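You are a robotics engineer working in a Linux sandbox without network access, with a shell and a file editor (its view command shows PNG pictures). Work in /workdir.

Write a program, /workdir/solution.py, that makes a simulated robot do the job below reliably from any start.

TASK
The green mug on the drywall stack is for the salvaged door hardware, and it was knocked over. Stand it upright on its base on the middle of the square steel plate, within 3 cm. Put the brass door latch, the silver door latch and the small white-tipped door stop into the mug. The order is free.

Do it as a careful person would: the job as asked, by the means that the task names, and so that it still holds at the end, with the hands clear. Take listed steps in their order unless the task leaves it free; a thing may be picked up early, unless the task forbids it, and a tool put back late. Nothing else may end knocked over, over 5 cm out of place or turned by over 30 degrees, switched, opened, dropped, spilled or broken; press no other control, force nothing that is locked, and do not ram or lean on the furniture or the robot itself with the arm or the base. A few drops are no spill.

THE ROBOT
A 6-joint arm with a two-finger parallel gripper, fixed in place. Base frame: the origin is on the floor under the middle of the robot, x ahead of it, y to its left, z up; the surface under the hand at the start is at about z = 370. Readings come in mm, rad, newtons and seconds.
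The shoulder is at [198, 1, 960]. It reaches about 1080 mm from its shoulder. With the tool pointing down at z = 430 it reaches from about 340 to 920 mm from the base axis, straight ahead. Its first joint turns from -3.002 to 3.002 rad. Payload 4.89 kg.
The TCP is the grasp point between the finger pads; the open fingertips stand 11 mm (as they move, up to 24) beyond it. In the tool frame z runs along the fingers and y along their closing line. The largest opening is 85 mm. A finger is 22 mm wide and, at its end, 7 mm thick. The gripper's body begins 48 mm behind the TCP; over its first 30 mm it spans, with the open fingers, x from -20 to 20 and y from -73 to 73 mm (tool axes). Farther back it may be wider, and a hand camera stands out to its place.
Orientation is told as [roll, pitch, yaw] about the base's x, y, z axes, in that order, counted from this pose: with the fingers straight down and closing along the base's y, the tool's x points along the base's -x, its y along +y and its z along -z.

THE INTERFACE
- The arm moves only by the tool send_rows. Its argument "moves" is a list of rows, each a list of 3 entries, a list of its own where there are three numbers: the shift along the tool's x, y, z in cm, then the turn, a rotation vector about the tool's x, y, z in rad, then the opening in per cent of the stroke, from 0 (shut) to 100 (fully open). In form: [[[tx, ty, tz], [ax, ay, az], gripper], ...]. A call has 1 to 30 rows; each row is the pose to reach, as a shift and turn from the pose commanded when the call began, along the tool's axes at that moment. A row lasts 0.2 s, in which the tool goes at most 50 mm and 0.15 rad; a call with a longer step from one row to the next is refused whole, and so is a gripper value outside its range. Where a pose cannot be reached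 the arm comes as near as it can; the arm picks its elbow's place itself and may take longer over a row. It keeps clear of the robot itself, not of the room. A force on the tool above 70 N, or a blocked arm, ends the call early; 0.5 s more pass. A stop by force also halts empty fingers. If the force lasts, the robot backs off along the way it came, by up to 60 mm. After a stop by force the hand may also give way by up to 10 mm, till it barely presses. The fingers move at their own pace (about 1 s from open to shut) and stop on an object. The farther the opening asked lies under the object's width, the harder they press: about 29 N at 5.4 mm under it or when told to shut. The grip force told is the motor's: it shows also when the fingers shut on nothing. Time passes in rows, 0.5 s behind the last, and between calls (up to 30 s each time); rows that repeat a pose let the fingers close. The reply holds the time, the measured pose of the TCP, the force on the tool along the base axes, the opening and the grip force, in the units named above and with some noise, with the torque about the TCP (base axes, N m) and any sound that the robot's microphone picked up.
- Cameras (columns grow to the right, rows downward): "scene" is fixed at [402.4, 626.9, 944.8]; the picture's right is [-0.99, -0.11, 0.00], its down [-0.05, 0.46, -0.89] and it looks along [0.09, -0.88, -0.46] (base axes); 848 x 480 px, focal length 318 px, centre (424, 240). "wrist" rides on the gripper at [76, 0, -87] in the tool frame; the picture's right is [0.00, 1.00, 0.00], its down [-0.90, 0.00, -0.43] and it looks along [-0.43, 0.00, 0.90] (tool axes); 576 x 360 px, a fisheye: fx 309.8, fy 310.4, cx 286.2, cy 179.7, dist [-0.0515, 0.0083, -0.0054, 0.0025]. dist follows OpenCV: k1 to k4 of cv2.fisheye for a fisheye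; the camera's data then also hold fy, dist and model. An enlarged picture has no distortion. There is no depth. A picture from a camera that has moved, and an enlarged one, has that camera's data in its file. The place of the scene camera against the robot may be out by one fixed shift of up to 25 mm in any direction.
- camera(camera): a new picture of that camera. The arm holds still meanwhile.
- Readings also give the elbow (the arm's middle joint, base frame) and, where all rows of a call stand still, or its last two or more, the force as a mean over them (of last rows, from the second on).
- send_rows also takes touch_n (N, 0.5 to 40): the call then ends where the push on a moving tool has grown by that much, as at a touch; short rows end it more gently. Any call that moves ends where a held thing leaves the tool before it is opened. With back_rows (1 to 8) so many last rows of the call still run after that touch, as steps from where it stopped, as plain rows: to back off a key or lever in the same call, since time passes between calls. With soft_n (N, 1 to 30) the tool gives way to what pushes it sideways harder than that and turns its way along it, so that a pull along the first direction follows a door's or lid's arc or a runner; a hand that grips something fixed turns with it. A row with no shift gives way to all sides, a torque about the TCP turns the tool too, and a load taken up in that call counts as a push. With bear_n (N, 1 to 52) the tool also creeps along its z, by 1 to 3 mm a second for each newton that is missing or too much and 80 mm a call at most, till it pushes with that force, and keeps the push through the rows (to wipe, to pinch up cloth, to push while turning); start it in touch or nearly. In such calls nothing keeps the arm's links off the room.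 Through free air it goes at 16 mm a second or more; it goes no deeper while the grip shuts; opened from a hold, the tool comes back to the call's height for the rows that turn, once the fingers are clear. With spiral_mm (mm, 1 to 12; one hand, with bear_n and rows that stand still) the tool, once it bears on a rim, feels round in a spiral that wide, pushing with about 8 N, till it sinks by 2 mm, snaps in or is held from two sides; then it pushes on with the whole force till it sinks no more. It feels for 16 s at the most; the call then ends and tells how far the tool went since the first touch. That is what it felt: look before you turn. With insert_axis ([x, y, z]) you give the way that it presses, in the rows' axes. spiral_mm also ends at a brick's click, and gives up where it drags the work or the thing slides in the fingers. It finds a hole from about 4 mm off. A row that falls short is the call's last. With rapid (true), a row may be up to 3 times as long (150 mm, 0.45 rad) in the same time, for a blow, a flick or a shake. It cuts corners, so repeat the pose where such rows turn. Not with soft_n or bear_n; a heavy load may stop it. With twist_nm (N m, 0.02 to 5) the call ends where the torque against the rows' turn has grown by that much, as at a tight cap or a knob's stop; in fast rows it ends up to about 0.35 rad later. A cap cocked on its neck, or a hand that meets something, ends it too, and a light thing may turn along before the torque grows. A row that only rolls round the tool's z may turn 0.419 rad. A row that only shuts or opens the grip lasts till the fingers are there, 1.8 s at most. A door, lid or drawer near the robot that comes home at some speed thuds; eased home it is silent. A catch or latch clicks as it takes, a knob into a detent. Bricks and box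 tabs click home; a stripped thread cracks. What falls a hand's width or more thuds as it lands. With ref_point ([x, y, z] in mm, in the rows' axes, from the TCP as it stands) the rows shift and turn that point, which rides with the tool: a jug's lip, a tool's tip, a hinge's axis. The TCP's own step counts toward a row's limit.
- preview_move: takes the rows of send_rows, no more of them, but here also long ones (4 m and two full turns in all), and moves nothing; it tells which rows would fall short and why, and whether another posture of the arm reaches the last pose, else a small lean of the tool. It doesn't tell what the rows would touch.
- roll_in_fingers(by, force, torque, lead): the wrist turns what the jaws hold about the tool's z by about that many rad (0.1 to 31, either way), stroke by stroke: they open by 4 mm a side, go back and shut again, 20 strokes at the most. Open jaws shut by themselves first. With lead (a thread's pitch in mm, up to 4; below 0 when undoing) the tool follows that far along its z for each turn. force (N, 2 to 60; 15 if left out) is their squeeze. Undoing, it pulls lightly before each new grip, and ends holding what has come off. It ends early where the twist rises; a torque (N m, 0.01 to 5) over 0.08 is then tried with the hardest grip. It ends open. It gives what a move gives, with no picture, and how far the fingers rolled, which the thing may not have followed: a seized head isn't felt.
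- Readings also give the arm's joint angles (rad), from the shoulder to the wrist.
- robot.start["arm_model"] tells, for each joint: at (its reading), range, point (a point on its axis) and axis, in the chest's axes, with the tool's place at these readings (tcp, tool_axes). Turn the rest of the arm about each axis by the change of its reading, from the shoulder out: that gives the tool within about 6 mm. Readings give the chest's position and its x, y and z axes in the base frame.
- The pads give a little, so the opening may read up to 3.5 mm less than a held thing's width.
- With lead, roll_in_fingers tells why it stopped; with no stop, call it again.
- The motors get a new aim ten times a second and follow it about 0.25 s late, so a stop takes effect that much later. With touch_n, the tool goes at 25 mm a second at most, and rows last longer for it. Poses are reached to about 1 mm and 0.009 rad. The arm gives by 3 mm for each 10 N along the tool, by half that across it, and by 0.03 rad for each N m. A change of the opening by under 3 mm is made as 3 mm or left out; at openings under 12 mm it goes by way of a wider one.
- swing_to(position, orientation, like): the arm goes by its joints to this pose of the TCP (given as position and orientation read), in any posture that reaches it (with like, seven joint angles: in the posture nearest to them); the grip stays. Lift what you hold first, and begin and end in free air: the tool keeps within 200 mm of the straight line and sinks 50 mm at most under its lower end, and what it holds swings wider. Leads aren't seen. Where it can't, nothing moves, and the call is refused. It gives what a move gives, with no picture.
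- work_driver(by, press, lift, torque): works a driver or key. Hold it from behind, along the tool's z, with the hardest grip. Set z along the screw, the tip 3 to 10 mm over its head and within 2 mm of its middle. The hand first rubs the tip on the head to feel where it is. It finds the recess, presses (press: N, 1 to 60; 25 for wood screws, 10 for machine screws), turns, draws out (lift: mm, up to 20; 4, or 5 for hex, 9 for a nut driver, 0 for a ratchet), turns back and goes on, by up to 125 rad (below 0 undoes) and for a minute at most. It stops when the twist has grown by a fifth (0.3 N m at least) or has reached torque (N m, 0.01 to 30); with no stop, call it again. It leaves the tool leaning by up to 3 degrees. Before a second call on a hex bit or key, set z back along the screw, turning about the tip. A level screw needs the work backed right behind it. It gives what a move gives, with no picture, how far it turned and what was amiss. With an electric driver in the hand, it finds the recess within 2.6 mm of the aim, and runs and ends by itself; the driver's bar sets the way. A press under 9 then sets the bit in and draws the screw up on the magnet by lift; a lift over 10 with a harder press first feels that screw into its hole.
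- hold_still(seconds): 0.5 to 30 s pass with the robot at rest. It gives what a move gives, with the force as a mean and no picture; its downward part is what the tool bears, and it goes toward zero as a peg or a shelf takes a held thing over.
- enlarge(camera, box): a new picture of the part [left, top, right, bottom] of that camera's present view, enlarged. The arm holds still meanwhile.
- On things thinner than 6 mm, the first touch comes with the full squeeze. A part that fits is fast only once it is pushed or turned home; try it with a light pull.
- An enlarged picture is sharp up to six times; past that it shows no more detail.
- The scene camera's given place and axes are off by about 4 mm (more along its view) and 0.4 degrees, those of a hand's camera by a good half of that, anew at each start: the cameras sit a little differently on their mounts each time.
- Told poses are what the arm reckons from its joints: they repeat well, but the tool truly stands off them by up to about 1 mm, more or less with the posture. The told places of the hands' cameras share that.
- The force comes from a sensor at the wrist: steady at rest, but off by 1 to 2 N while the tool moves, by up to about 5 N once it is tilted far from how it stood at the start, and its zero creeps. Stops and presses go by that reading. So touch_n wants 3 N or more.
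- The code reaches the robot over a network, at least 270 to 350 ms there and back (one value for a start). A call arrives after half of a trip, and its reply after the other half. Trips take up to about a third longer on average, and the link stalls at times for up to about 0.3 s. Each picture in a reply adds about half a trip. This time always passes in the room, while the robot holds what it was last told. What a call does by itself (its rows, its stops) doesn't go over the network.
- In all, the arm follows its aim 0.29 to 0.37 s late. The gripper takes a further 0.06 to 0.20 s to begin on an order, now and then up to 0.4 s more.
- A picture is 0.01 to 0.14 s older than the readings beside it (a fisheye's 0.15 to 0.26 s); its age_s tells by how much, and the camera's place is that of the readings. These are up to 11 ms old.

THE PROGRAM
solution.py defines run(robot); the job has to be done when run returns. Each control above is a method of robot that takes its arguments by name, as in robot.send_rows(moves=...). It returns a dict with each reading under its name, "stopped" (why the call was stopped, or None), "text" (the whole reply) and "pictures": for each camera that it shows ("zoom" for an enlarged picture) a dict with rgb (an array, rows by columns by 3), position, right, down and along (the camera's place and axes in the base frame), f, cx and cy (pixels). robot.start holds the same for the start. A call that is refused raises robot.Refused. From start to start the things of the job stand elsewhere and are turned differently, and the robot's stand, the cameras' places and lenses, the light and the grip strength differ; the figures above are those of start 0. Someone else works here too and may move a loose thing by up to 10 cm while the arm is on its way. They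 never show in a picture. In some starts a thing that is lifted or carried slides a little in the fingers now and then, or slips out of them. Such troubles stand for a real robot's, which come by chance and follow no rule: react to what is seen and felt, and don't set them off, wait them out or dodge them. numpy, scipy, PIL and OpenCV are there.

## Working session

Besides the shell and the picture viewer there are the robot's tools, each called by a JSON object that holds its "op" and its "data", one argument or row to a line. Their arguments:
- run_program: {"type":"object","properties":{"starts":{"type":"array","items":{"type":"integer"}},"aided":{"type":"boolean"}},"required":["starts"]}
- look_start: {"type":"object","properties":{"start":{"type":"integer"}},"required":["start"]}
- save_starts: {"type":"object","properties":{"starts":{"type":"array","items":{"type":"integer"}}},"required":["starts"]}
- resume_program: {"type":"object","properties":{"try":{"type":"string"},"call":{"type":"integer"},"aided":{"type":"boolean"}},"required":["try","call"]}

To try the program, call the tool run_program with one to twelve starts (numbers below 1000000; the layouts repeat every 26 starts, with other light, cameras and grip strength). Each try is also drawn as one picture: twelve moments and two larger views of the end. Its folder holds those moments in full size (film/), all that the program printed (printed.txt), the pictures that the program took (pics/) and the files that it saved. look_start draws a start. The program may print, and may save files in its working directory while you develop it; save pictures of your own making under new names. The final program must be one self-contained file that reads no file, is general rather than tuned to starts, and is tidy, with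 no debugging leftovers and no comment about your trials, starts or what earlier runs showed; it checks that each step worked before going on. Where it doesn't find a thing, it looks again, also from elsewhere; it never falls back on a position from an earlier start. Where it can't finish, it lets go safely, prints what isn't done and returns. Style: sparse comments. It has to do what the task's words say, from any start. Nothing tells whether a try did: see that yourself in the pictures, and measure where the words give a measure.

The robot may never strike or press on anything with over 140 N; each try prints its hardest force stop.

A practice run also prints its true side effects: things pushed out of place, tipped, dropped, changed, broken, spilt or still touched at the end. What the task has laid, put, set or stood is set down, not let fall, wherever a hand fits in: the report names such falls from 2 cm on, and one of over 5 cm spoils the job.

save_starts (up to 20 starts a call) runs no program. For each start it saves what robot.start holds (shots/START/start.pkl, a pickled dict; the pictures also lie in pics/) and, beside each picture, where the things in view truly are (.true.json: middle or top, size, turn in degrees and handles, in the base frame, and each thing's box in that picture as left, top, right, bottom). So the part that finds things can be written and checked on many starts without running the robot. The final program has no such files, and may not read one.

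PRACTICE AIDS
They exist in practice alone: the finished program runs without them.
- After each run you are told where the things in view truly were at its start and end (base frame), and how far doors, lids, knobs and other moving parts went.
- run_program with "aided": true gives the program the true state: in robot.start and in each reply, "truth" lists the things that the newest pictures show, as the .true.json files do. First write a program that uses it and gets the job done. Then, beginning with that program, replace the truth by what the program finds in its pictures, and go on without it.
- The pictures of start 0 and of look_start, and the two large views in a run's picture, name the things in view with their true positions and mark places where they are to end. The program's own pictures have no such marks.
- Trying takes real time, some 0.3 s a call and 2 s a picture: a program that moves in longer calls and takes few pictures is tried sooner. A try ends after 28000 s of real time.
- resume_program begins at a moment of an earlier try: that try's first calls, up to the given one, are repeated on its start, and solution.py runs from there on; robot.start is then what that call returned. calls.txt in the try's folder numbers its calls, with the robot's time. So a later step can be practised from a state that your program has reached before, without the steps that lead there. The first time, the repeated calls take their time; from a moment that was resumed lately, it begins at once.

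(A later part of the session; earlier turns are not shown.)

```bash
cd /workdir; ls; wc -l src/*.py
```

```text
build.sh
dev.py
ed.py
grid.py
mock.py
mont.py
pics
runs
shots
solution.py
src
start0
t1.py
t10.py
t11.py
t12.py
t13.py
t14.py
t15.py
t16.py
t17.py
t18.py
t19.py
t2.py
t3.py
t4.py
t5.py
t6.py
t7.py
t8.py
t9.py
tab.py
   37 src/cam.py
   61 src/devlog.py
   22 src/e1.py
   19 src/e2.py
  148 src/e3.py
   43 src/e4.py
   62 src/exp_motion.py
  145 src/eyes.py
   81 src/find.py
  115 src/hand.py
  332 src/job.py
  163 src/kin.py
  108 src/room.py
  195 src/shapes.py
   78 src/view.py
   26 src/x1.py
   19 src/x_room.py
 1654 total
```

```bash
cd /workdir; cat src/kin.py src/shapes.py src/view.py
```

```text
"""Stand the green mug on the steel plate, with both door latches and the door stop in it."""
from copy import copy
from functools import cache
from itertools import islice, product

import cv2
import numpy as np
from scipy import ndimage, optimize
from scipy.interpolate import CubicSpline
from scipy.spatial.transform import Rotation as Rot

TOP = 370.0  # height of the drywall stack
EX, EY, EZ = np.eye(3)
DOWN = np.diag([-1.0, 1.0, -1.0])
rad = np.radians
norm = np.linalg.norm


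class Trouble(Exception):
    """A step didn't work."""


# ---------------------------------------------------------------- geometry

def unit(v):
    v = np.asarray(v, float)
    return v / np.maximum(norm(v, axis=-1, keepdims=True), 1e-12)


def turn(axis, angle):
    return Rot.from_rotvec(unit(axis) * angle).as_matrix()


def heading(angle):
    return np.array([np.cos(angle), np.sin(angle), 0.0])


def bearing(v):
    return np.arctan2(v[1], v[0])


def wrap(angle):
    return (angle + np.pi) % (2 * np.pi) - np.pi


def between(a, b):
    return np.arccos(np.clip(unit(a) @ unit(b), -1, 1))


class Pose:
    def __init__(self, p=(0, 0, 0), R=np.eye(3)):
        self.p, self.R = np.array(p, float), R
        self.x, self.y, self.z = R.T

    @staticmethod
    def facing(p, z, x):
        z = unit(z)
        y = unit(np.cross(z, x))
        return Pose(p, np.stack([np.cross(y, z), y, z], 1))

    def __matmul__(self, other):
        return Pose(self.p + self.R @ other.p, self.R @ other.R)

    def __add__(self, shift):
        return Pose(self.p + shift, self.R)

    def __call__(self, points):
        return points @ self.R.T + self.p

    def inv(self):
        return Pose(-self.p @ self.R, self.R.T)

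    def turned(self, axis, angle, about=None):
        about, R = self.p if about is None else about, turn(axis, angle)
        return Pose(about + R @ (self.p - about), R @ self.R)

    def gap(self, other):
        return norm(self.p - other.p), np.arccos(np.clip((np.sum(self.R * other.R) - 1) / 2, -1, 1))

    def toward(self, other, t):
        v = Rot.from_matrix(self.R.T @ other.R).as_rotvec()
        return Pose(self.p + (other.p - self.p) * t, self.R @ Rot.from_rotvec(v * t).as_matrix())


def line(a, b, step=8.0, swing=0.06):
    far, angle = a.gap(b)
    n = int(max(far / step, angle / swing)) + 1
    return [a.toward(b, (i + 1) / n) for i in range(n)]


class Arm:
    """Closed-form kinematics, elbow up, with the lengths of the robot's own model."""

    def __init__(self, start):
        model, real = start["arm_model"], [0, 1, 3, 4, 5, 6]
        pt, ax = np.array(model["point"])[real], np.array(model["axis"])[real]
        self.low, self.high = np.array(model["range"])[real].T
        self.base = np.array(start["chest position"]) + [pt[0, 0], pt[0, 1], pt[1, 2]]
        self.upper = norm(np.cross(pt[2] - pt[1], ax[1]))
        self.fore = norm(np.cross(pt[3] - pt[2], ax[1]))
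        self.side = (pt[4] - pt[0]) @ ax[1]
        self.wrist = abs((pt[5] - pt[3]) @ ax[4])
        self.hand = (np.array(model["tcp"]) - pt[4]) @ ax[5]

    def joints(self, pose):
        """Joint angles for a TCP pose, or None where it is out of reach."""
        w = pose.p - self.hand * pose.z - self.base
        out = np.hypot(w[0], w[1])
        if out < self.side + 20:
            return None
        q1 = bearing(w) - np.arcsin(self.side / out)
        f, n = heading(q1), heading(q1 + np.pi / 2)
        u = unit(np.cross(pose.z, n))
        w = w - self.wrist * u
        a, b = w @ f, w[2]
        c = (a * a + b * b - self.upper ** 2 - self.fore ** 2) / (2 * self.upper * self.fore)
        if abs(c) > 1:
            return None
        q3 = np.arccos(c)
        q2 = np.arctan2(a, b) - np.arctan2(self.fore * np.sin(q3), self.upper + self.fore * c)
        q4 = q2 + q3 - np.arctan2(-u[2], u @ f)
        q6 = np.arctan2(pose.y @ u, -pose.x @ u)
        return np.array([q1, q2, q3, q4, between(pose.z, n), q6])

    def slack(self, pose):
        """Angle left to the nearest joint stop or wrist singularity; below 0 out of reach."""
        q = self.joints(pose)
        if q is None:
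            return -1.0
        return min((q - self.low).min(), (self.high - q).min(), q[4] - 0.25, 2.89 - q[4])

    def wrist_angles(self, pose):
        q = self.joints(pose)
        return np.array([q[1] + q[2] - q[3], q[4], q[5]])

    def pose_at(self, p, wrist):
        """The tool at p with the given wrist pitch, bend and roll."""
        pitch, bend, roll = wrist
        v = p - self.base
        offset = (self.side + self.hand * np.cos(bend)) / np.hypot(v[0], v[1])
        q1 = bearing(v) - np.arcsin(np.clip(offset, -1, 1))
        f, n = heading(q1), heading(q1 + np.pi / 2)
        u = f * np.cos(pitch) - EZ * np.sin(pitch)
        z = np.cross(n, u) * np.sin(bend) + n * np.cos(bend)
        return Pose.facing(p, z, -u * np.cos(roll) - np.cross(z, u) * np.sin(roll))

    def links(self, pose):
        """Points along the wrist and the forearm."""
        q = self.joints(pose)
        f, n = heading(q[0]), heading(q[0] + np.pi / 2)
        u = unit(np.cross(pose.z, n))
        third = pose.p - self.hand * pose.z
        second = third - self.wrist * u
        first = second - (self.side - 7) * n
        elbow = first - self.fore * (np.sin(q[1] + q[2]) * f + np.cos(q[1] + q[2]) * EZ)
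        legs = [(third - 15 * pose.z, third), (third, second - 15 * u), (second, first - 15 * n), (first, elbow)]
        return np.vstack([np.linspace(a, b, 5) for a, b in legs])

    def reach(self, p):
        return norm((p - self.base)[..., :2], axis=-1)

    def outward(self, p):
        return bearing(p - self.base)


# ---------------------------------------------------------------- shapes

def span(a, b, step):
    return np.linspace(a, b, int(np.ceil(abs(b - a) / step)) + 1)


def circle(r, z, n):
    a = np.arange(n) * 2 * np.pi / n
    return np.stack([r * np.cos(a), r * np.sin(a), np.full(n, z)], 1)


class Box:
    def __init__(self, x, y, z):
        self.lo, self.hi = np.sort(np.array([x, y, z], float)).T

    def distance(self, pts):
        d = np.maximum(self.lo - pts, pts - self.hi)
        return norm(np.maximum(d, 0), axis=-1) + np.minimum(d.max(-1), 0)

    def skin(self, step):
        pts = np.array(list(product(*(span(a, b, step) for a, b in zip(self.lo, self.hi)))))
        return pts[self.distance(pts) > -1e-6]

    def edges(self, eye, step):
        """Points, directions and weights of the edges that face the eye."""
        ends = np.array([self.lo, self.hi])
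        for k, s, t in product(range(3), (0, 1), (0, 1)):
            i, j = (k + 1) % 3, (k + 2) % 3
            lit = int((eye[i] > ends[s, i]) == s) + int((eye[j] > ends[t, j]) == t)
            if lit and self.hi[k] - self.lo[k] > 4:
                along = span(self.lo[k] + 1.5, self.hi[k] - 1.5, step)
                pts = np.zeros((len(along), 3))
                pts[:, k], pts[:, i], pts[:, j] = along, ends[s, i], ends[t, j]
                yield pts, np.tile(np.eye(3)[k], (len(pts), 1)), 1.0 if lit == 1 else 0.4


class Rod:
    """A round part along z, with radius r0 at z0 and r1 at z1; hollow inside `bore`."""

    def __init__(self, z0, z1, r0, r1=None, bore=0.0):
        self.z0, self.z1, self.r0, self.r1, self.bore = z0, z1, r0, r1 or r0, bore

    def radius(self, z):
        return np.interp(z, [self.z0, self.z1], [self.r0, self.r1])

    def distance(self, pts):
        z = pts[..., 2]
        a = np.hypot(pts[..., 0], pts[..., 1]) - self.radius(z)
        if self.bore:
            a = np.maximum(a, self.bore - self.r1 - a)
        b = np.maximum(self.z0 - z, z - self.z1)
        return np.hypot(np.maximum(a, 0), np.maximum(b, 0)) + np.minimum(np.maximum(a, b), 0)

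    def skin(self, step):
        n = max(8, int(6.3 * self.r0 / step))
        return np.vstack([circle(self.radius(z), z, n) for z in span(self.z0, self.z1, step)])

    def edges(self, eye, step):
        z = span(self.z0 + 1.5, self.z1 - 1.5, step)
        spread = np.arccos(min(1.0, self.r0 / max(np.hypot(eye[0], eye[1]), 1e-6)))
        for side in (-1, 1) if spread > 0.5 else ():
            pts = np.outer(self.radius(z), heading(bearing(eye) + side * spread)) + np.outer(z, EZ)
            yield pts, np.tile(EZ, (len(z), 1)), 1.0
        for r, z, cap_lit in ((self.r0, self.z0, eye[2] < self.z0), (self.r1, self.z1, eye[2] > self.z1)):
            pts = circle(r, z, max(12, int(6.3 * r / step)))
            side_lit = pts[:, :2] @ eye[:2] > r * r
            for part, weight in ((side_lit != cap_lit, 1.0), (side_lit & cap_lit, 0.4)):
                yield pts[part], np.cross(EZ, pts[part]) / r, weight


class Disc(Rod):
    """A round part that adds no edges of its own."""

    def edges(self, eye, step):
        return ()


class Wire:
    """A bent round bar through the given points."""

    def __init__(self, points, r):
        points = np.array(points, float)
        self.beads = CubicSpline(np.arange(len(points)), points)(np.linspace(0, len(points) - 1, 26))
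        self.r = r

    def distance(self, pts):
        return norm(pts[..., None, :] - self.beads, axis=-1).min(-1) - self.r

    def skin(self, step):
        return (self.beads[::2, None] + self.r * np.vstack([np.eye(3), -np.eye(3)])).reshape(-1, 3)

    def edges(self, eye, step):
        ways = unit(np.gradient(self.beads, axis=0))
        across = unit(np.cross(ways, eye - self.beads))
        for side in (-1, 1):
            yield self.beads + side * self.r * across, ways, 4 / step


class Shape:
    def __init__(self, *parts):
        self.parts = parts
        self.clouds = [part.skin(8.0) for part in parts]
        self.skin = np.vstack(self.clouds)
        self.size = norm(self.skin, axis=1).max()

    def distance(self, pts):
        return np.min([part.distance(pts) for part in self.parts], axis=0)

    def sight_gap(self, pts, eye, depths):
        """How near the lines of sight come to the shape, at these depths before the points."""
        return self.distance(pts + unit(eye - pts) * depths[:, None, None]).min(0)

    def exposed(self, pts, eye):
        return self.sight_gap(pts, eye, np.geomspace(2, 2 * self.size, 16)) > -0.4

    def edges(self, eye, step, gap=3.0):
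        """Points, directions and weights of the edges that the eye sees, and points a gap outside them."""
        found = [(p, d, np.full(len(p), w)) for part in self.parts for p, d, w in part.edges(eye, step)]
        pts, ways, weights = map(np.concatenate, zip(*found))
        seen = self.exposed(pts, eye)
        across = np.cross(ways, unit(eye - pts))[seen]
        pts, ways, weights = pts[seen], ways[seen], weights[seen] * norm(across, axis=1)
        depths = np.geomspace(3, 2 * self.size, 9)
        around = np.vstack([pts + gap * unit(across), pts - gap * unit(across)])
        return pts, ways, weights, around[self.sight_gap(around, eye, np.r_[-depths, 0, depths]) > 0.8 * gap]


# Each shape has its middle at the origin and its long axis along z.
RIM, FLOOR, BORE, FACE = 47.5, -41.0, 35.3, 26.5
MUG = Shape(Rod(-45.5, RIM, 38, 40, bore=BORE), Disc(-RIM, FLOOR, 36),
            Wire([(42, 0, 24.5), (53, 0, 32), (66, 0, 25.5), (72.7, 0, 7), (66, 0, -12), (53, 0, -26), (42, 0, -33)], 5.3))
LATCH = Shape(Rod(-36.3, 24, 10.6), Box((-12.2, 12.2), (-27.5, 27.5), (24, FACE)), Box((-6.5, 6.5), (-6.6, 6.6), (FACE, 37.3)))
STOP = Shape(Rod(-27, -21.5, 13.3, 11), Rod(-21.5, 16, 4.3), Rod(16, 27, 6.8))
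PLATE = Shape(Box((-50.3, 50.3), (-50.3, 50.3), (-1.5, 1.5)))


class Thing:
    def __init__(self, name, shape):
        self.name, self.shape = name, shape
        self.pose = None

    def clouds(self, pose=None):
        return [(pose or self.pose)(cloud) for cloud in self.shape.clouds]

    def upright(self):
        return self.pose.z[2] > 0.97


OPEN = 85


def tip(width):
    """How far the fingertips stand beyond the TCP at this opening."""
    return np.sqrt(57.5 ** 2 - (width / 2 - 5.7) ** 2) - 33.0


def fingers(width):
    h, t = width / 2, tip(width)
    return [Box((-x, x), (s * (h + a), s * (h + b)), (t - c, t - d))
            for s in (-1, 1)
            for x, a, b, c, d in ((11, 0, 7.5, 37.5, 0), (9, 7.5, 13.5, 39, 7), (13.5, 0, 20, 57, 39), (13.5, 20, 32, 57, 43))]


HAND_BODY = [part.skin(14.0) for part in (
    Box((-18, 18), (-22, 22), (-62, -49)), Box((-19, 19), (-43, 43), (-104, -62)), Rod(-230, -100, 43),
    Box((60, 104), (-17, 17), (-122, -80)), Box((-59, -40), (-18, 18), (-126, -80)))]


class Pads:
    """The edges of the open finger pads, as the wrist camera sees them."""
    size = 45.0
    LINES = [((-11, 0, -26), (-11, 0, 6)), ((-6, 0, 11.15), (6, 0, 11.15)), ((10.3, 0.5, 8.75), (10.3, 6.1, 8.75)),
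             ((11, 6.6, -26), (11, 6.6, 7)), ((11, 1.5, -26), (11, 1.5, 7)), ((11, 1.5, -26.3), (11, 6.6, -26.3))]

    def edges(self, eye, step, gap):
        ends = np.array([(np.array(ends) + 42.65 * EY) * [1, side, 1] for ends in self.LINES for side in (-1, 1)])
        pts = np.linspace(ends[:, 0], ends[:, 1], 8).reshape(-1, 3)
        return pts, np.tile(unit(ends[:, 1] - ends[:, 0]), (8, 1)), np.ones(len(pts)), np.zeros((0, 3))


@cache
def hand_clouds(width):
    """Points on the outside of each part of the hand, in the tool frame."""
    h, t = width / 2, tip(width)
    links = [np.vstack([np.linspace((x, s * a, b), (x, s * c, d), 6) + r * way for x in (-half, half) for way in (EY, -EY, EZ)])
             for half, r, a, b, c, d in ((19.5, 6, 13, -77, h + 7.5, t - 48), (9, 8, 56 + h / 7, -66 - h / 2, h + 25, t - 53))
             for s in (-1, 1)]
    return [part.skin(6.0) for part in fingers(width)] + links + HAND_BODY


@cache
def hand_points(width):
    return np.vstack(hand_clouds(width))


# ---------------------------------------------------------------- pictures

def grown(mask, pixels):
    return cv2.distanceTransform(np.uint8(~mask), cv2.DIST_L2, 5) <= pixels


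def shrunk(mask, pixels):
    return ~grown(~mask, pixels)


def slopes(image, blur):
    soft = cv2.GaussianBlur(image, None, blur)
    return np.array([np.atleast_3d(cv2.Sobel(soft, -1, *way)) / 8 for way in ((1, 0), (0, 1))])


class View:
    """A picture with its lens and place. `open` marks the pixels that nothing known covers."""

    def __init__(self, pic, shift=np.zeros(3)):
        axes = Rot.from_matrix(np.array([pic["right"], pic["down"], pic["along"]]).T).as_matrix()
        self.pose = Pose(pic["position"] + shift, axes)
        self.f = np.array([pic["f"], pic.get("fy", pic["f"])])
        self.c = np.array([pic["cx"], pic["cy"]])
        self.lens = np.array(pic["dist"]) if pic.get("model") == "fisheye" else None
        self.log = np.log(np.float32(pic["rgb"][..., :3]) + 12)
        self.size = np.array(self.log.shape[1::-1])
        self.pixels = np.dstack(np.indices(self.log.shape[:2])[::-1])
        self.open = norm((self.pixels - self.c) / self.f, axis=-1) < (np.inf if self.lens is None else 1.0)

    def bend(self, a):
        k, s = self.lens, a * a
        return a * (1 + s * (k[0] + s * (k[1] + s * (k[2] + s * k[3]))))

    def project(self, pts):
        v = (pts - self.pose.p) @ self.pose.R
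        if self.lens is None:
            return v[..., :2] / np.maximum(v[..., 2:], 1e-3) * self.f + self.c
        r = np.hypot(v[..., :1], v[..., 1:2]) + 1e-9
        return v[..., :2] / r * self.bend(np.arctan2(r, v[..., 2:])) * self.f + self.c

    def scale(self, point):
        """Pixels per mm at the point."""
        return self.f[0] / norm(point - self.pose.p)

    def sample(self, image, px):
        flat = px.reshape(-1, px.shape[-2], 2).astype(np.float32)
        return cv2.remap(image, flat, None, cv2.INTER_LINEAR).reshape(px.shape[:-1] + image.shape[2:])

    def at(self, image, pts):
        """The pixels that the points fall on; zero outside the picture."""
        px = np.rint(self.project(pts)).astype(int)
        inside = ((px >= 0) & (px < self.size)).all(-1)
        px[~inside] = 0
        return image[px[..., 1], px[..., 0]] * inside

    def outline(self, clouds, grow):
        """Mask of the convex outlines of some point clouds, each grown by that many mm."""
        mask = np.zeros(self.open.shape, np.uint8)
        for pts in clouds:
            pts = pts[(pts - self.pose.p) @ self.pose.z > 10]
            if len(pts):
                hull = cv2.convexHull(np.int32(np.clip(self.project(pts), -9000, 9000)))
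                cv2.fillConvexPoly(mask, hull, 1)
                cv2.polylines(mask, [hull], True, 1, int(2 * grow * self.scale(pts.mean(0))) + 1)
        return mask > 0

    def green(self):
        r, g, b = cv2.GaussianBlur(self.log, None, 1.0).transpose(2, 0, 1)
        return (g - r > 0.15) & (g - b > 0.2) & self.open

    def bare(self, seeds):
        """Mask of the plain surface that most of the seed points lie on."""
        plain = (norm(slopes(self.log, 1.3), axis=0).max(-1) < 0.03) & self.open
        labels = ndimage.label(shrunk(plain, 1.5))[0]
        votes = np.bincount(self.at(labels, seeds), minlength=2)[1:]
        return grown(labels == votes.argmax() + 1, 3) & self.open & (votes.max() > 300)
```

```bash
cd /workdir; cat src/find.py src/room.py src/hand.py
```

```text
# ---------------------------------------------------------------- fitting shapes to pictures

TINTS = np.float32([[1 / 3, 1, -0.5], [1 / 3, 0, 1], [1 / 3, -1, -0.5]])


class Match:
    """Scores a shape's pose: the picture should have edges along its edges, and none just outside."""

    def __init__(self, view, shape):
        self.view, self.shape = view, shape
        image = view.log @ (TINTS[:, 2:] if shape is MUG else TINTS)
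        fine, wide = slopes(image, 1.2), slopes(image, 3.0)
        grain = np.percentile(((fine - wide) ** 2).sum(0)[view.open][::7], 35, axis=0) + 4e-7
        crisp = ((fine - wide) * fine / grain).sum(0).mean(-1).astype(np.float32)
        gx, gy = fine / np.sqrt(grain)
        angle = np.arctan2(2 * (gx * gy).sum(-1), (gx * gx - gy * gy).sum(-1))
        across = np.dstack([np.cos(angle / 2), np.sin(angle / 2)])
        ridge = (crisp > view.sample(crisp, view.pixels + across)) & (crisp >= view.sample(crisp, view.pixels - across))
        strength = np.maximum(crisp, 0) ** 2
        strength *= (ridge & view.open) / (strength + 200)
        self.lines = np.float32(np.dstack([np.cos(angle), np.sin(angle), np.ones_like(angle)]) * strength[..., None])
        self.fields = {}

    def field(self, blur):
        """Nearness to edges from 0 to 1: times the cosine and sine of their doubled direction, and plain."""
        blur = round(max(blur, 1.0), 1)
        if blur not in self.fields:
            soft = cv2.GaussianBlur(self.lines, None, blur) * (2.5 * blur)
            self.fields[blur] = soft / np.maximum(soft[..., 2:], 1) * np.float32([1, 1, 0.7])
        return self.fields[blur]

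    def edges(self, pose, blur):
        return self.shape.edges(pose.inv()(self.view.pose.p), 1.5 + 1.5 * blur, 1.5 + 2.2 * blur)

    def trace(self, pose, edges):
        """Where to sample the field, and what each of its channels counts there."""
        pts, ways, weights, around = edges
        dx, dy = unit(self.view.project(pose(pts + ways)) - self.view.project(pose(pts))).T
        counts = np.zeros((len(pts) + len(around), 3))
        counts[:len(pts), :2] = np.stack([dy * dy - dx * dx, -2 * dx * dy], 1) * weights[:, None] / weights.sum()
        counts[len(pts):, 2] = -1 / max(len(around), 1)
        return pose(np.vstack([pts, around])), counts

    def score(self, pose, edges, field):
        pts, counts = self.trace(pose, edges)
        shown = np.average(self.view.at(self.view.open, pts[:len(edges[2])]), weights=edges[2])
        return (self.view.sample(field, self.view.project(pts)) * counts).sum() / max(shown, 0.5)

    def refine(self, pose, shifts, axes, blurs):
        """Shifts and turns the pose, along and about the given directions, to the best score nearby."""
        n = len(shifts) + len(axes)
        for blur in blurs:
            edges, start = self.edges(pose, blur), pose
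            field = self.field(blur * self.view.scale(pose.p))

            def moved(x):
                spin = Rot.from_rotvec(x[len(shifts):] @ np.reshape(axes, (-1, 3)) / self.shape.size)
                return Pose(start.p + x[:len(shifts)] @ shifts, spin.as_matrix() @ start.R)

            simplex = np.vstack([np.zeros(n), np.eye(n) * (0.5 + 1.5 * blur)])
            best = optimize.minimize(lambda x: -self.score(moved(x), edges, field), simplex[0], method="Nelder-Mead",
                                     options=dict(initial_simplex=simplex, xatol=0.15 * blur, fatol=0.002))
            pose = moved(best.x)
        return -best.fun, pose

    def search(self, poses, radius, shifts=(EX, EY), axes=(EZ,)):
        """The best score and pose among the poses, each shifted by up to the radius."""
        view, blur = self.view, 0.7 + min(self.shape.size / 50, radius / 15)
        field = self.field(blur * view.scale(poses[0].p))
        grid = np.array(list(product(span(-radius, radius, 1.3 * blur), repeat=len(shifts)))) @ shifts
        hits = []
        for pose in poses:
            pts, counts = self.trace(pose, self.edges(pose, blur))
            scores = view.sample(field, view.project(pts + grid[:, None])).reshape(len(grid), -1) @ counts.ravel()
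            hits.append((scores.max(), pose + grid[scores.argmax()]))
        for keep, blurs in ((6, [blur]), (2, [0.8, 0.5])):
            hits.sort(key=lambda hit: -hit[0])
            hits = [self.refine(pose, shifts, axes, blurs) for _, pose in hits[:keep]]
        return max(hits, key=lambda hit: hit[0])


# ---------------------------------------------------------------- the room

STAND = Shape(Box((-200, 175), (-225, 225), (745, 810)), Rod(0, 1040, 130))
CELL = 4.0
LEVELS = np.array([0, 8, 20, 35, 50, 70, 90, 115, 150, 200, 270, 360, 750.0])


def signed_distance(mask):
    outside, inside = (cv2.distanceTransform(np.uint8(m), cv2.DIST_L2, 5) for m in (~mask, mask))
    return np.clip(outside - inside, -1000, 1000) * CELL


class Room:
    """What is in the hand's way: the things of the job, and a height map of all else."""

    def __init__(self, arm, things):
        self.things = things
        self.corner = np.append(arm.base[:2] - 1200, TOP)
        self.cells = self.corner + CELL * np.dstack([*np.indices((601, 601)), np.zeros((601, 601))])
        self.reach = arm.reach(self.cells)
        self.stack = np.zeros(self.reach.shape, bool)
        self.views = []
        self.chart()

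    def green_spots(self, views):
        """Places where the views agree on something green at about the mug's height, the surest first."""
        cells = self.cells[::2, ::2] + 45 * EZ
        votes = np.array([view.at(view.open + 2 * view.green(), cells) for view in views])
        lead = ((votes == 3).sum(0) - (votes == 1).sum(0)) * (self.reach[::2, ::2] < 1080)
        labels, n = ndimage.label(lead > 0)
        blobs = sorted((labels == i + 1 for i in range(n)), key=lambda blob: (-lead[blob].max(), -blob.sum()))
        return [cells[blob].mean(0) for blob in blobs if blob.sum() > 12]

    def lay_out(self, views, seed):
        """Traces the stack's top: the plain surface around the seed point."""
        near = self.reach < 1200
        bare = norm(self.cells - seed, axis=-1) < 200
        for _ in range(2):
            self.views = [(view, view.bare(self.cells[bare])) for view in views]
            votes = np.array([view.at(view.open + 2 * mask, self.cells) for view, mask in self.views])
            bare = ((votes == 3).sum(0) > (votes == 1).sum(0)) & near
        labels = ndimage.label(shrunk(bare, 6))[0]
        if not labels.any():
            raise Trouble("didn't make out the stack's top")
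        core = np.argwhere(labels == np.bincount(labels.ravel())[1:].argmax() + 1)
        hull = cv2.fillConvexPoly(np.zeros(near.shape, np.uint8), cv2.convexHull(np.int32(core[:, ::-1])), 1)
        self.stack = grown(hull > 0, 3) & near
        self.chart()

    def add(self, view):
        self.views.append((view, view.bare(self.cells[self.stack & (self.height == 0)])))

    def chart(self):
        """Gives each cell the height up to which no view sees past it, and no known thing explains that."""
        known = [cloud for thing in self.things if thing.pose for cloud in thing.clouds()]
        masks = [(view, view.open * np.where(bare, 2, ~view.outline(known, 10))) for view, bare in self.views]
        self.height = np.zeros(self.stack.shape)
        i, j = np.nonzero(self.stack)
        for low, high in zip(LEVELS, LEVELS[1:]) if masks else ():
            votes = np.max([view.at(mask, self.cells[i, j] + low * EZ) for view, mask in masks], axis=0)
            self.height[i[votes == 1], j[votes == 1]] = high
            i, j = i[votes < 2], j[votes < 2]
        for thing in self.things:
            if thing.pose:
                near = norm(self.cells - thing.pose.p, axis=-1) < 150
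                gaps = norm(self.cells[near][:, None, :2] - thing.pose(thing.shape.skin)[:, :2], axis=-1).min(1)
                self.height[near] *= gaps > 8
        self.height *= grown(shrunk(self.height > 0, 1.5), 2)
        beyond = signed_distance(self.stack)
        walls = np.where(beyond > 250, LEVELS[-1], beyond - 60) * (self.reach > 580) * self.stack.any()
        self.sides = np.array([signed_distance(np.maximum(self.height, walls) > low) for low in LEVELS[1:-1]])
        self.space = signed_distance((self.height > 0) | ~self.stack)

    def strangers(self):
        """Places of whatever lies on the stack unexplained; small lone things first."""
        labels, n = ndimage.label(self.height > 0)
        depth, found = -signed_distance(labels > 0) * (self.reach < 1060), []
        for i in range(n):
            blob = labels == i + 1
            area, left = blob.sum() * CELL ** 2, depth * blob
            while left.max() > 7:
                deep = left > 0.6 * left.max()
                spot = self.cells[deep].mean(0) if area < 14000 else self.cells.reshape(-1, 3)[left.argmax()]
                found.append((max(area, 14000) / 20 + self.reach[deep].min(), spot))
                left *= (norm(self.cells - spot, axis=-1) > 60) & (area >= 14000)
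        return [spot for _, spot in sorted(found, key=lambda item: item[0])]

    def index(self, pts):
        return tuple(np.clip(np.rint((pts - self.corner)[..., k] / CELL).astype(int), 0, 600) for k in (0, 1))

    def space_at(self, pts, skip):
        """How far the stack's top is free around the points."""
        gaps = [norm((pts - thing.pose.p)[..., :2], axis=-1) - thing.shape.size for thing in self.things if thing.pose and thing is not skip]
        return np.min([self.space[self.index(pts)], *gaps], axis=0)

    def distance(self, pts, skip=()):
        i, j = self.index(pts)
        side, up = self.sides[:, i, j], pts[:, 2] - TOP - LEVELS[2:, None]
        least = (np.hypot(np.maximum(side, 0), np.maximum(up, 0)) + np.minimum(np.maximum(side, up), 0)).min()
        least = min(least, STAND.distance(pts).min(), pts[:, 2].min() - TOP)
        for thing in self.things:
            if thing.pose and thing not in skip:
                near = pts[norm(pts - thing.pose.p, axis=1) < thing.shape.size + max(least, 0)]
                if len(near):
                    least = min(least, thing.shape.distance(thing.pose.inv()(near)).min())
        return least


# ---------------------------------------------------------------- the hand

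class Hand:
    """Moves the tool along paths that keep clear of what is known of the room."""

    def __init__(self, robot, arm, room):
        self.robot, self.arm, self.room = robot, arm, room
        self.asked = OPEN
        self.held = self.hold = self.grip = None
        self.read(robot.start)

    def read(self, reply):
        self.at = Pose(reply["position"], Rot.from_euler("xyz", reply["orientation"]).as_matrix() @ DOWN)
        self.width = min(round(reply["width"]), OPEN)

    def clearance(self, pose, width=None, load=None, skip=()):
        """Least distance of hand, load and arm from the room."""
        if self.arm.slack(pose) < 0.015:
            return -np.inf
        pts = hand_points(width or max(self.width, self.asked))
        if load or self.held and self.held not in skip:
            thing, hold = load or (self.held, self.hold)
            pts, skip = np.vstack([pts, hold(thing.shape.skin)]), (*skip, thing)
        return min(self.room.distance(pose(pts), skip), self.room.distance(self.arm.links(pose), skip) - 55)

    def rows(self, poses):
        steps = [self.at.inv() @ pose for pose in poses]
        return [[(s.p / 10).tolist(), Rot.from_matrix(s.R).as_rotvec().tolist(), self.asked / OPEN * 100] for s in steps]

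    def follow(self, poses, **options):
        """Sends the poses as rows. Returns False where a touch that was asked for ended them."""
        for i in range(0, len(poses), 30):
            reply = self.robot.send_rows(moves=self.rows(poses[i:i + 30]), **options)
            self.read(reply)
            dev.rows(self, poses[min(i + 29, len(poses) - 1)], reply, options)  #dev
            if self.held and self.width < self.grip.width - 7:
                lost, self.held = self.held, None
                lost.pose = None
                raise Trouble(f"the {lost.name} slipped out of the fingers")
            if reply["stopped"]:
                if options:
                    return False
                raise Trouble(f"the arm was stopped: {reply['stopped']}")
            if self.at.gap(poses[i:i + 30][-1])[0] > 15:
                raise Trouble("the arm fell short")
        return True

    def pace(self, path, step, swing):
        """Spaces rows along a path, easing in and out."""
        path = [self.at] + path
        cost = np.cumsum([0] + [max(np.divide(a.gap(b), (step, swing))) + 1e-9 for a, b in zip(path, path[1:])])
        n = int(cost[-1] + 2.7)
        speed = np.minimum(1, np.minimum(np.arange(1, n + 1), np.arange(n, 0, -1)) * 0.4)
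        marks = np.interp(np.cumsum(speed) / speed.sum() * cost[-1], cost, np.arange(len(path)))
        legs = np.minimum(marks.astype(int), len(path) - 2)
        return [path[i].toward(path[i + 1], m - i) for i, m in zip(legs, marks)] + path[-1:]

    def move(self, *path, step=12.0):
        self.follow(self.pace(list(path), step, 0.08))

    def feel(self, goal, newtons, step):
        """Goes slowly to the goal. Returns True if something was touched on the way."""
        return not self.follow(line(self.at, goal, step, 0.02), touch_n=newtons)

    def routes(self, goal, margin=18.0):
        """Clear ways up, across and down to the goal, the lowest first."""
        start = self.at
        if self.arm.slack(goal) < 0.015 or self.arm.joints(start) is None:
            return
        a, b = self.arm.wrist_angles(start), self.arm.wrist_angles(goal)
        ends = [min(margin, self.clearance(end) - 1.5) for end in (start, goal)]
        n = int(max(norm(goal.p - start.p) / 20, np.abs(b - a).sum() / 0.15)) + 2
        t = np.linspace(0, 1, n + 1)[:, None]
        straight = start.p + (goal.p - start.p) * t
        radius = self.arm.reach(start.p) + (self.arm.reach(goal.p) - self.arm.reach(start.p)) * t
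        outward = unit((straight - self.arm.base) * [1, 1, 0])
        around = (self.arm.base + radius * outward) * [1, 1, 0] + straight * EZ
        inward = straight - 100 * np.sin(np.pi * t) * outward
        low = min(start.p[2], goal.p[2])
        for height, track in product(low + np.array([0, 15, 30, 50, 75, 100, 140, 190, 260, 400]), (straight, around, inward)):
            across = [self.arm.pose_at(np.array([x, y, max(z, height)]), a + (b - a) * s) for (x, y, z), s in zip(track, t)]
            rise, sink = line(start, across[0], 15), line(across[-1], goal, 15)
            checks = [(pose, min(margin, ends[0] + 4 * i, ends[1] + 4 * (n - i))) for i, pose in enumerate(across)]
            checks += [(pose, ends[0]) for pose in rise] + [(pose, ends[1]) for pose in sink]
            if all(self.clearance(pose) >= need for pose, need in checks[2::5] + checks):
                yield rise + across[1:] + sink

    def travel(self, goal):
        """Goes to the goal. Returns False, without moving, where there is no clear way."""
        for path in islice(self.routes(goal), 8):
            poses = self.pace(path, *((25.0, 0.1) if self.held else (40.0, 0.125)))
            preview = self.robot.preview_move(moves=self.rows(poses[::-(len(poses) // 30 + 1)][::-1]))
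            if "would fall short" not in preview:
                return self.follow(poses + poses[-1:])
            dev.log("  preview", preview["text"][:150])  #dev
        return False

    def jaws(self, width):
        self.asked = min(round(width), OPEN)
        self.follow([self.at])

    def take(self, thing, grip, hold):
        """Shuts the fingers and checks that they stand at the thing's width."""
        self.jaws(0)
        if not grip.width - 5 < self.width < grip.width + 3:
            raise Trouble(f"missed the {thing.name}")
        self.held, self.hold, self.grip = thing, hold, grip

    def let_go(self, gap):
        """Opens the fingers by the gap and draws them back."""
        self.held = None
        self.jaws(self.width + gap)
        self.move(self.at + -15 * self.at.z, self.at + -50 * self.at.z + 10 * EZ, step=7.0)
```

```bash
cd /workdir; cat src/eyes.py src/devlog.py
```

```text
# ---------------------------------------------------------------- looking

# How each shape can lie on the stack, and after how many degrees about the vertical that repeats.
RESTS = {
    MUG: [(Pose((0, 0, RIM)), 360)] + [(Pose.facing((0, 0, 38.3), (1, 0, 0.016), (0, s, -0.52)), 360) for s in (1, -1)],
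    LATCH: [(Pose.facing((0, 0, 11.8), (1, 0, 0.028), EZ), 360), (Pose((0, 0, 36.3)), 180)],
    STOP: [(Pose((0, 0, 27)), 0), (Pose.facing((0, 0, 10), (1, 0, -0.125), EZ), 360)],
    PLATE: [(Pose((0, 0, 1.5)), 90)]}
SURE = {MUG: 0.24, LATCH: 0.3, STOP: 0.24, PLATE: 0.42}


class Eyes:
    """Finds things with the wrist camera, whose true place is taken from how it sees the fingers."""

    def __init__(self, robot, hand, room):
        self.robot, self.hand, self.arm, self.room = robot, hand, hand.arm, room
        self.lens = View(robot.start["pictures"]["wrist"])
        self.lens.pose = hand.at.inv() @ self.lens.pose
        score, pads = Match(self.lens, Pads()).search([Pose()], 13, (EX, EY, EZ), ())
        self.shift = -pads.p * (score > 0.4)
        self.lens.pose += self.shift
        dev.log("lens", score, self.shift)  #dev

    def picture(self, point=None, radius=None):
        """The whole view, or an enlarged one of that radius around the point."""
        if point is None:
            reply, name = self.robot.camera(camera="wrist"), "wrist"
        else:
            point = self.hand.at.inv()(point)
            half = np.clip(radius * self.lens.scale(point), 30, 179)
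            middle = np.clip(self.lens.project(point), half, self.lens.size - half)
            reply, name = self.robot.enlarge(camera="wrist", box=[int(v) for v in (*middle - half, *middle + half)]), "zoom"
        view = View(reply["pictures"][name], self.hand.at.R @ self.shift)
        view.open &= ~view.outline([self.hand.at(cloud) for cloud in hand_clouds(self.hand.width)[:-3]], 2.0)
        dev.picture(view, reply, name)  #dev
        return view

    def aim(self, eye, target, way):
        return Pose.facing(eye, target - eye, np.cross(way, target - eye))

    def go(self, camera, margin):
        goal = camera @ self.lens.pose.inv()
        return self.hand.clearance(goal) > margin and self.hand.travel(goal)

    def overlook(self, azimuth, reach, pitch):
        """Takes the camera high up, to look outward and down."""
        way, self.hand.asked = heading(azimuth), OPEN
        eye = self.arm.base * [1, 1, 0] + reach * way + 950 * EZ
        return self.go(self.aim(eye, eye + np.tan(pitch) * way - EZ, way), 0)

    def sweep(self, offset):
        azimuths = rad(np.arange(-70, 71, 20) + offset)[::1 if self.arm.outward(self.hand.at.p) < 0 else -1]
        return [self.picture() for i, azimuth in enumerate(azimuths)
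                if self.overlook(azimuth, (430, 370)[i % 2], rad((8, 33)[i % 2]))]

    def face(self, point, height=360, pitches=(22, 5, -12), turns=(0, 40, -40)):
        """Takes the camera to where it looks down at the point, past whatever the hand holds."""
        hand, lens = self.hand, self.lens
        if not hand.held:
            hand.asked = OPEN
        cover = hand_clouds(max(hand.width, hand.asked))[:-3] + (hand.held.clouds(hand.hold) if hand.held else [])
        free = lens.open & ~lens.outline(cover, 2.0)
        for swing, pitch, aside in product(rad(turns), rad(pitches), rad((0, 22, -22))):
            way = heading(self.arm.outward(point) + swing)
            camera = self.aim(point + height * (EZ - np.tan(pitch) * way), point, way)
            camera = camera.turned(camera.y, aside)
            shown = lens.at(free, (lens.pose @ camera.inv())(point + circle(45, 0, 12))).mean()
            if shown > 0.8 and self.arm.reach(camera.p) > 260 and self.go(camera, 35):
                return True
        return False

    def ground(self, shape, point):
        """The point moved onto the surface that the shape would rest on there."""
        on_plate = any(thing.shape is PLATE is not shape and thing.pose and norm((point - thing.pose.p)[:2]) < 50
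                       for thing in self.room.things)
        return np.append(point[:2], TOP + 3 * on_plate)

    def fit(self, view, thing, poses, radius):
        """How far the best pose's score is above the one that is needed, and that pose."""
        cover = [cloud for other in self.room.things if other is not thing and other.pose and other.shape is not PLATE
                 for cloud in other.clouds(self.hand.at @ self.hand.hold if other is self.hand.held else None)]
        view = copy(view)
        view.open = view.open & ~view.outline(cover, 2.0)
        if view.open.mean() < 0.05:
            return -1.0, None
        score, pose = Match(view, thing.shape).search(poses, radius)
        dev.fit(view, thing, score, pose, self.hand)  #dev
        return score - SURE[thing.shape], pose

    def identify(self, spot, things, radius=40):
        """Looks which of the things lie near the spot, and gives those their poses."""
        view = self.picture(spot, radius + max(thing.shape.size for thing in things))
        things = list(things)
        while things:
            fits = []
            for thing in {thing.shape: thing for thing in things[::-1]}.values():
                poses = [rest.turned(EZ, rad(yaw)) + self.ground(thing.shape, spot)
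                         for rest, period in RESTS[thing.shape] for yaw in range(0, max(period, 1), 8)]
                fits.append((*self.fit(view, thing, poses, radius), thing))
            margin, pose, thing = max(fits, key=lambda fit: fit[0])
            if margin < 0:
                break
            thing.pose = pose
            things.remove(thing)

    def confirm(self, thing, radius=10, swing=8):
        """Checks from where the camera is that the thing is still in its place, and corrects its pose."""
        view = self.picture(thing.pose.p, radius + thing.shape.size + 10)
        poses = [thing.pose.turned(EZ, rad(yaw)) for yaw in range(-swing, swing + 1, 8)]
        margin, pose = self.fit(view, thing, poses, radius)
        if margin > -0.04:
            thing.pose = pose
        return margin > -0.04

    def locate(self, thing, height=300, pitches=(22, 5, -12)):
        """Goes to look at a thing that should be about where it was."""
        for turns in ((0, 40, -40), (60, -60, 20)):
            if self.face(thing.pose.p, height, pitches, turns) and self.confirm(thing, 25, 24):
                return
        raise Trouble(f"the {thing.name} isn't where it was")

    def check_hold(self):
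        """Looks whether the held thing has slid in the fingers, and corrects the hold."""
        hand, thing = self.hand, self.hand.held
        pose, pads = hand.at @ hand.hold, hand.at(hand.hold(hand.grip.anchor))
        view = self.picture(pose.p, 1.6 * thing.shape.size)
        poses = [pose.turned(hand.at.y, rad(angle), pads) for angle in range(-30, 31, 5)]
        score, pose = Match(view, thing.shape).search(poses, 8, (hand.at.x, hand.at.z), (hand.at.y,))
        dev.fit(view, thing, score, pose, hand)  #dev
        dev.hold(hand, pose)  #dev

    def inside(self, mug):
        """A map of what the mug's inside looks like from above."""
        if not self.face(mug.pose.p, 300, (0,)):
            raise Trouble("can't look into the mug")
        view = self.picture(mug.pose.p, 95)
        margin, pose = self.fit(view, mug, [mug.pose.turned(EZ, rad(yaw)) for yaw in range(-24, 25, 8)], 15)
        if margin < -0.04:
            raise Trouble("the mug isn't where it was")
        mug.pose = pose
        soft = cv2.GaussianBlur(view.log.mean(-1), None, 1.5 * view.scale(pose.p))
        inner, outer = np.vstack([circle(r, -15, 2 * r) for r in range(2, 31, 2)]), circle(75, -RIM, 60)
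        return view.sample(soft, view.project(pose(inner))) - np.median(view.sample(soft, view.project(pose(outer))))


class dev:
    """development aids, left out of the final file"""
    import time
    n, truth, t, robot = 0, [], 0, None
    names = {'mug': 'mug', 'door latch': 'door latch', 'door stop': 'door stop', 'steel plate': 'square steel cover'}

    def log(*a):
        print(f"[{dev.t:.0f}]", *[round(float(x), 2) if isinstance(x, (float, np.floating)) else x for x in a])

    def begin(robot):
        np.set_printoptions(precision=1, suppress=True, linewidth=150)
        dev.robot, dev.t0, dev.c0, dev.data = robot, dev.time.time(), dev.time.process_time(), []

    def rows(hand, goal, reply, options):
        dev.t = reply["time"]
        off = hand.at.gap(goal)
        if reply["stopped"] or off[0] > 6 or off[1] > 0.03:
            dev.log("  rows", options, "off", hand.at.p - goal.p, off[1], (reply["stopped"] or "")[:70], np.array(reply["ft_force"]), "w", reply["width"])

    def picture(view, reply, name):
        view.rgb, dev.truth = reply["pictures"][name]["rgb"], reply.get("truth", [])
        dev.pic = {k: v for k, v in reply["pictures"][name].items()}

    def fit(view, thing, score, pose, hand):
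        near = [t for t in dev.truth if t["name"] == dev.names[thing.name]]
        mid = pose(np.array([19. * (thing.shape is MUG), 0, 0]))
        t = min(near, key=lambda t: norm(t["centre"] - mid), default=None)
        note = f"err {mid - t['centre']} yaw {t['yaw']} tilt {t['tilt']}" if t and norm(t["centre"] - mid) < 60 else ""
        held = thing is hand.held
        if score > SURE[thing.shape] - 0.08 or held or thing.pose:
            dev.n += 1
            dev.log(f"  fit{dev.n}", thing.name, "HELD" * held, score, pose.p, "z %.0f/%.0f" % (np.degrees(bearing(pose.z)), np.degrees(between(pose.z, EZ))), note)
            im = view.rgb.copy()
            im[~view.open] //= 2
            for p in view.project(pose(thing.shape.edges(pose.inv()(view.pose.p), 2.0)[0])):
                cv2.circle(im, (int(p[0] * 16), int(p[1] * 16)), 14, (255, 0, 255), -1, cv2.LINE_AA, 4)
            cv2.putText(im, f"{dev.n} {score:.2f}", (8, 30), 0, 1, (255, 255, 0), 2)
            cv2.imwrite(f"fit{dev.n:03d}.jpg", im[:, :, ::-1])
            if held:
                dev.data.append(dict(n=dev.n, pic=dev.pic, eye=view.pose.p, name=thing.name, at=(hand.at.p, hand.at.R), hold=(hand.hold.p, hand.hold.R), width=hand.width, anchor=hand.grip.anchor, truth=t))
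                import pickle
                pickle.dump(dev.data, open("held.pkl", "wb"))

    def hold(hand, pose):
        old = hand.at @ hand.hold
        t = min([t for t in dev.truth if t["name"] == dev.names[hand.held.name]], key=lambda t: norm(t["centre"] - old.p), default=None)
        mid = old(np.array([19. * (hand.held.shape is MUG), 0, 0]))
        dev.log("  hold: seen-assumed", (pose.p - old.p) @ hand.at.R, np.degrees(old.gap(pose)[1]), "true-assumed", t and (t["centre"] - mid) @ hand.at.R, "assumed tilt %.0f" % np.degrees(between(old.z, EZ)))

    def gained(before, now):
        if before is not None:
            dev.log("inside changed", *[float(np.mean(abs(now - before) > k)) for k in (0.1, 0.2, 0.3)],
                    [(t["name"][5:], t["centre"], t["tilt"]) for t in dev.truth if t["name"][:4] == "door" and t["centre"][2] > 399])

    def survey(job):
        dev.log("survey", [(t.name, t.pose and t.pose.p.round().tolist()) for t in job.room.things], "filled", len(job.filled))

    def end(job):
        dev.log("end", "real", dev.time.time() - dev.t0, "cpu", dev.time.process_time() - dev.c0)
```

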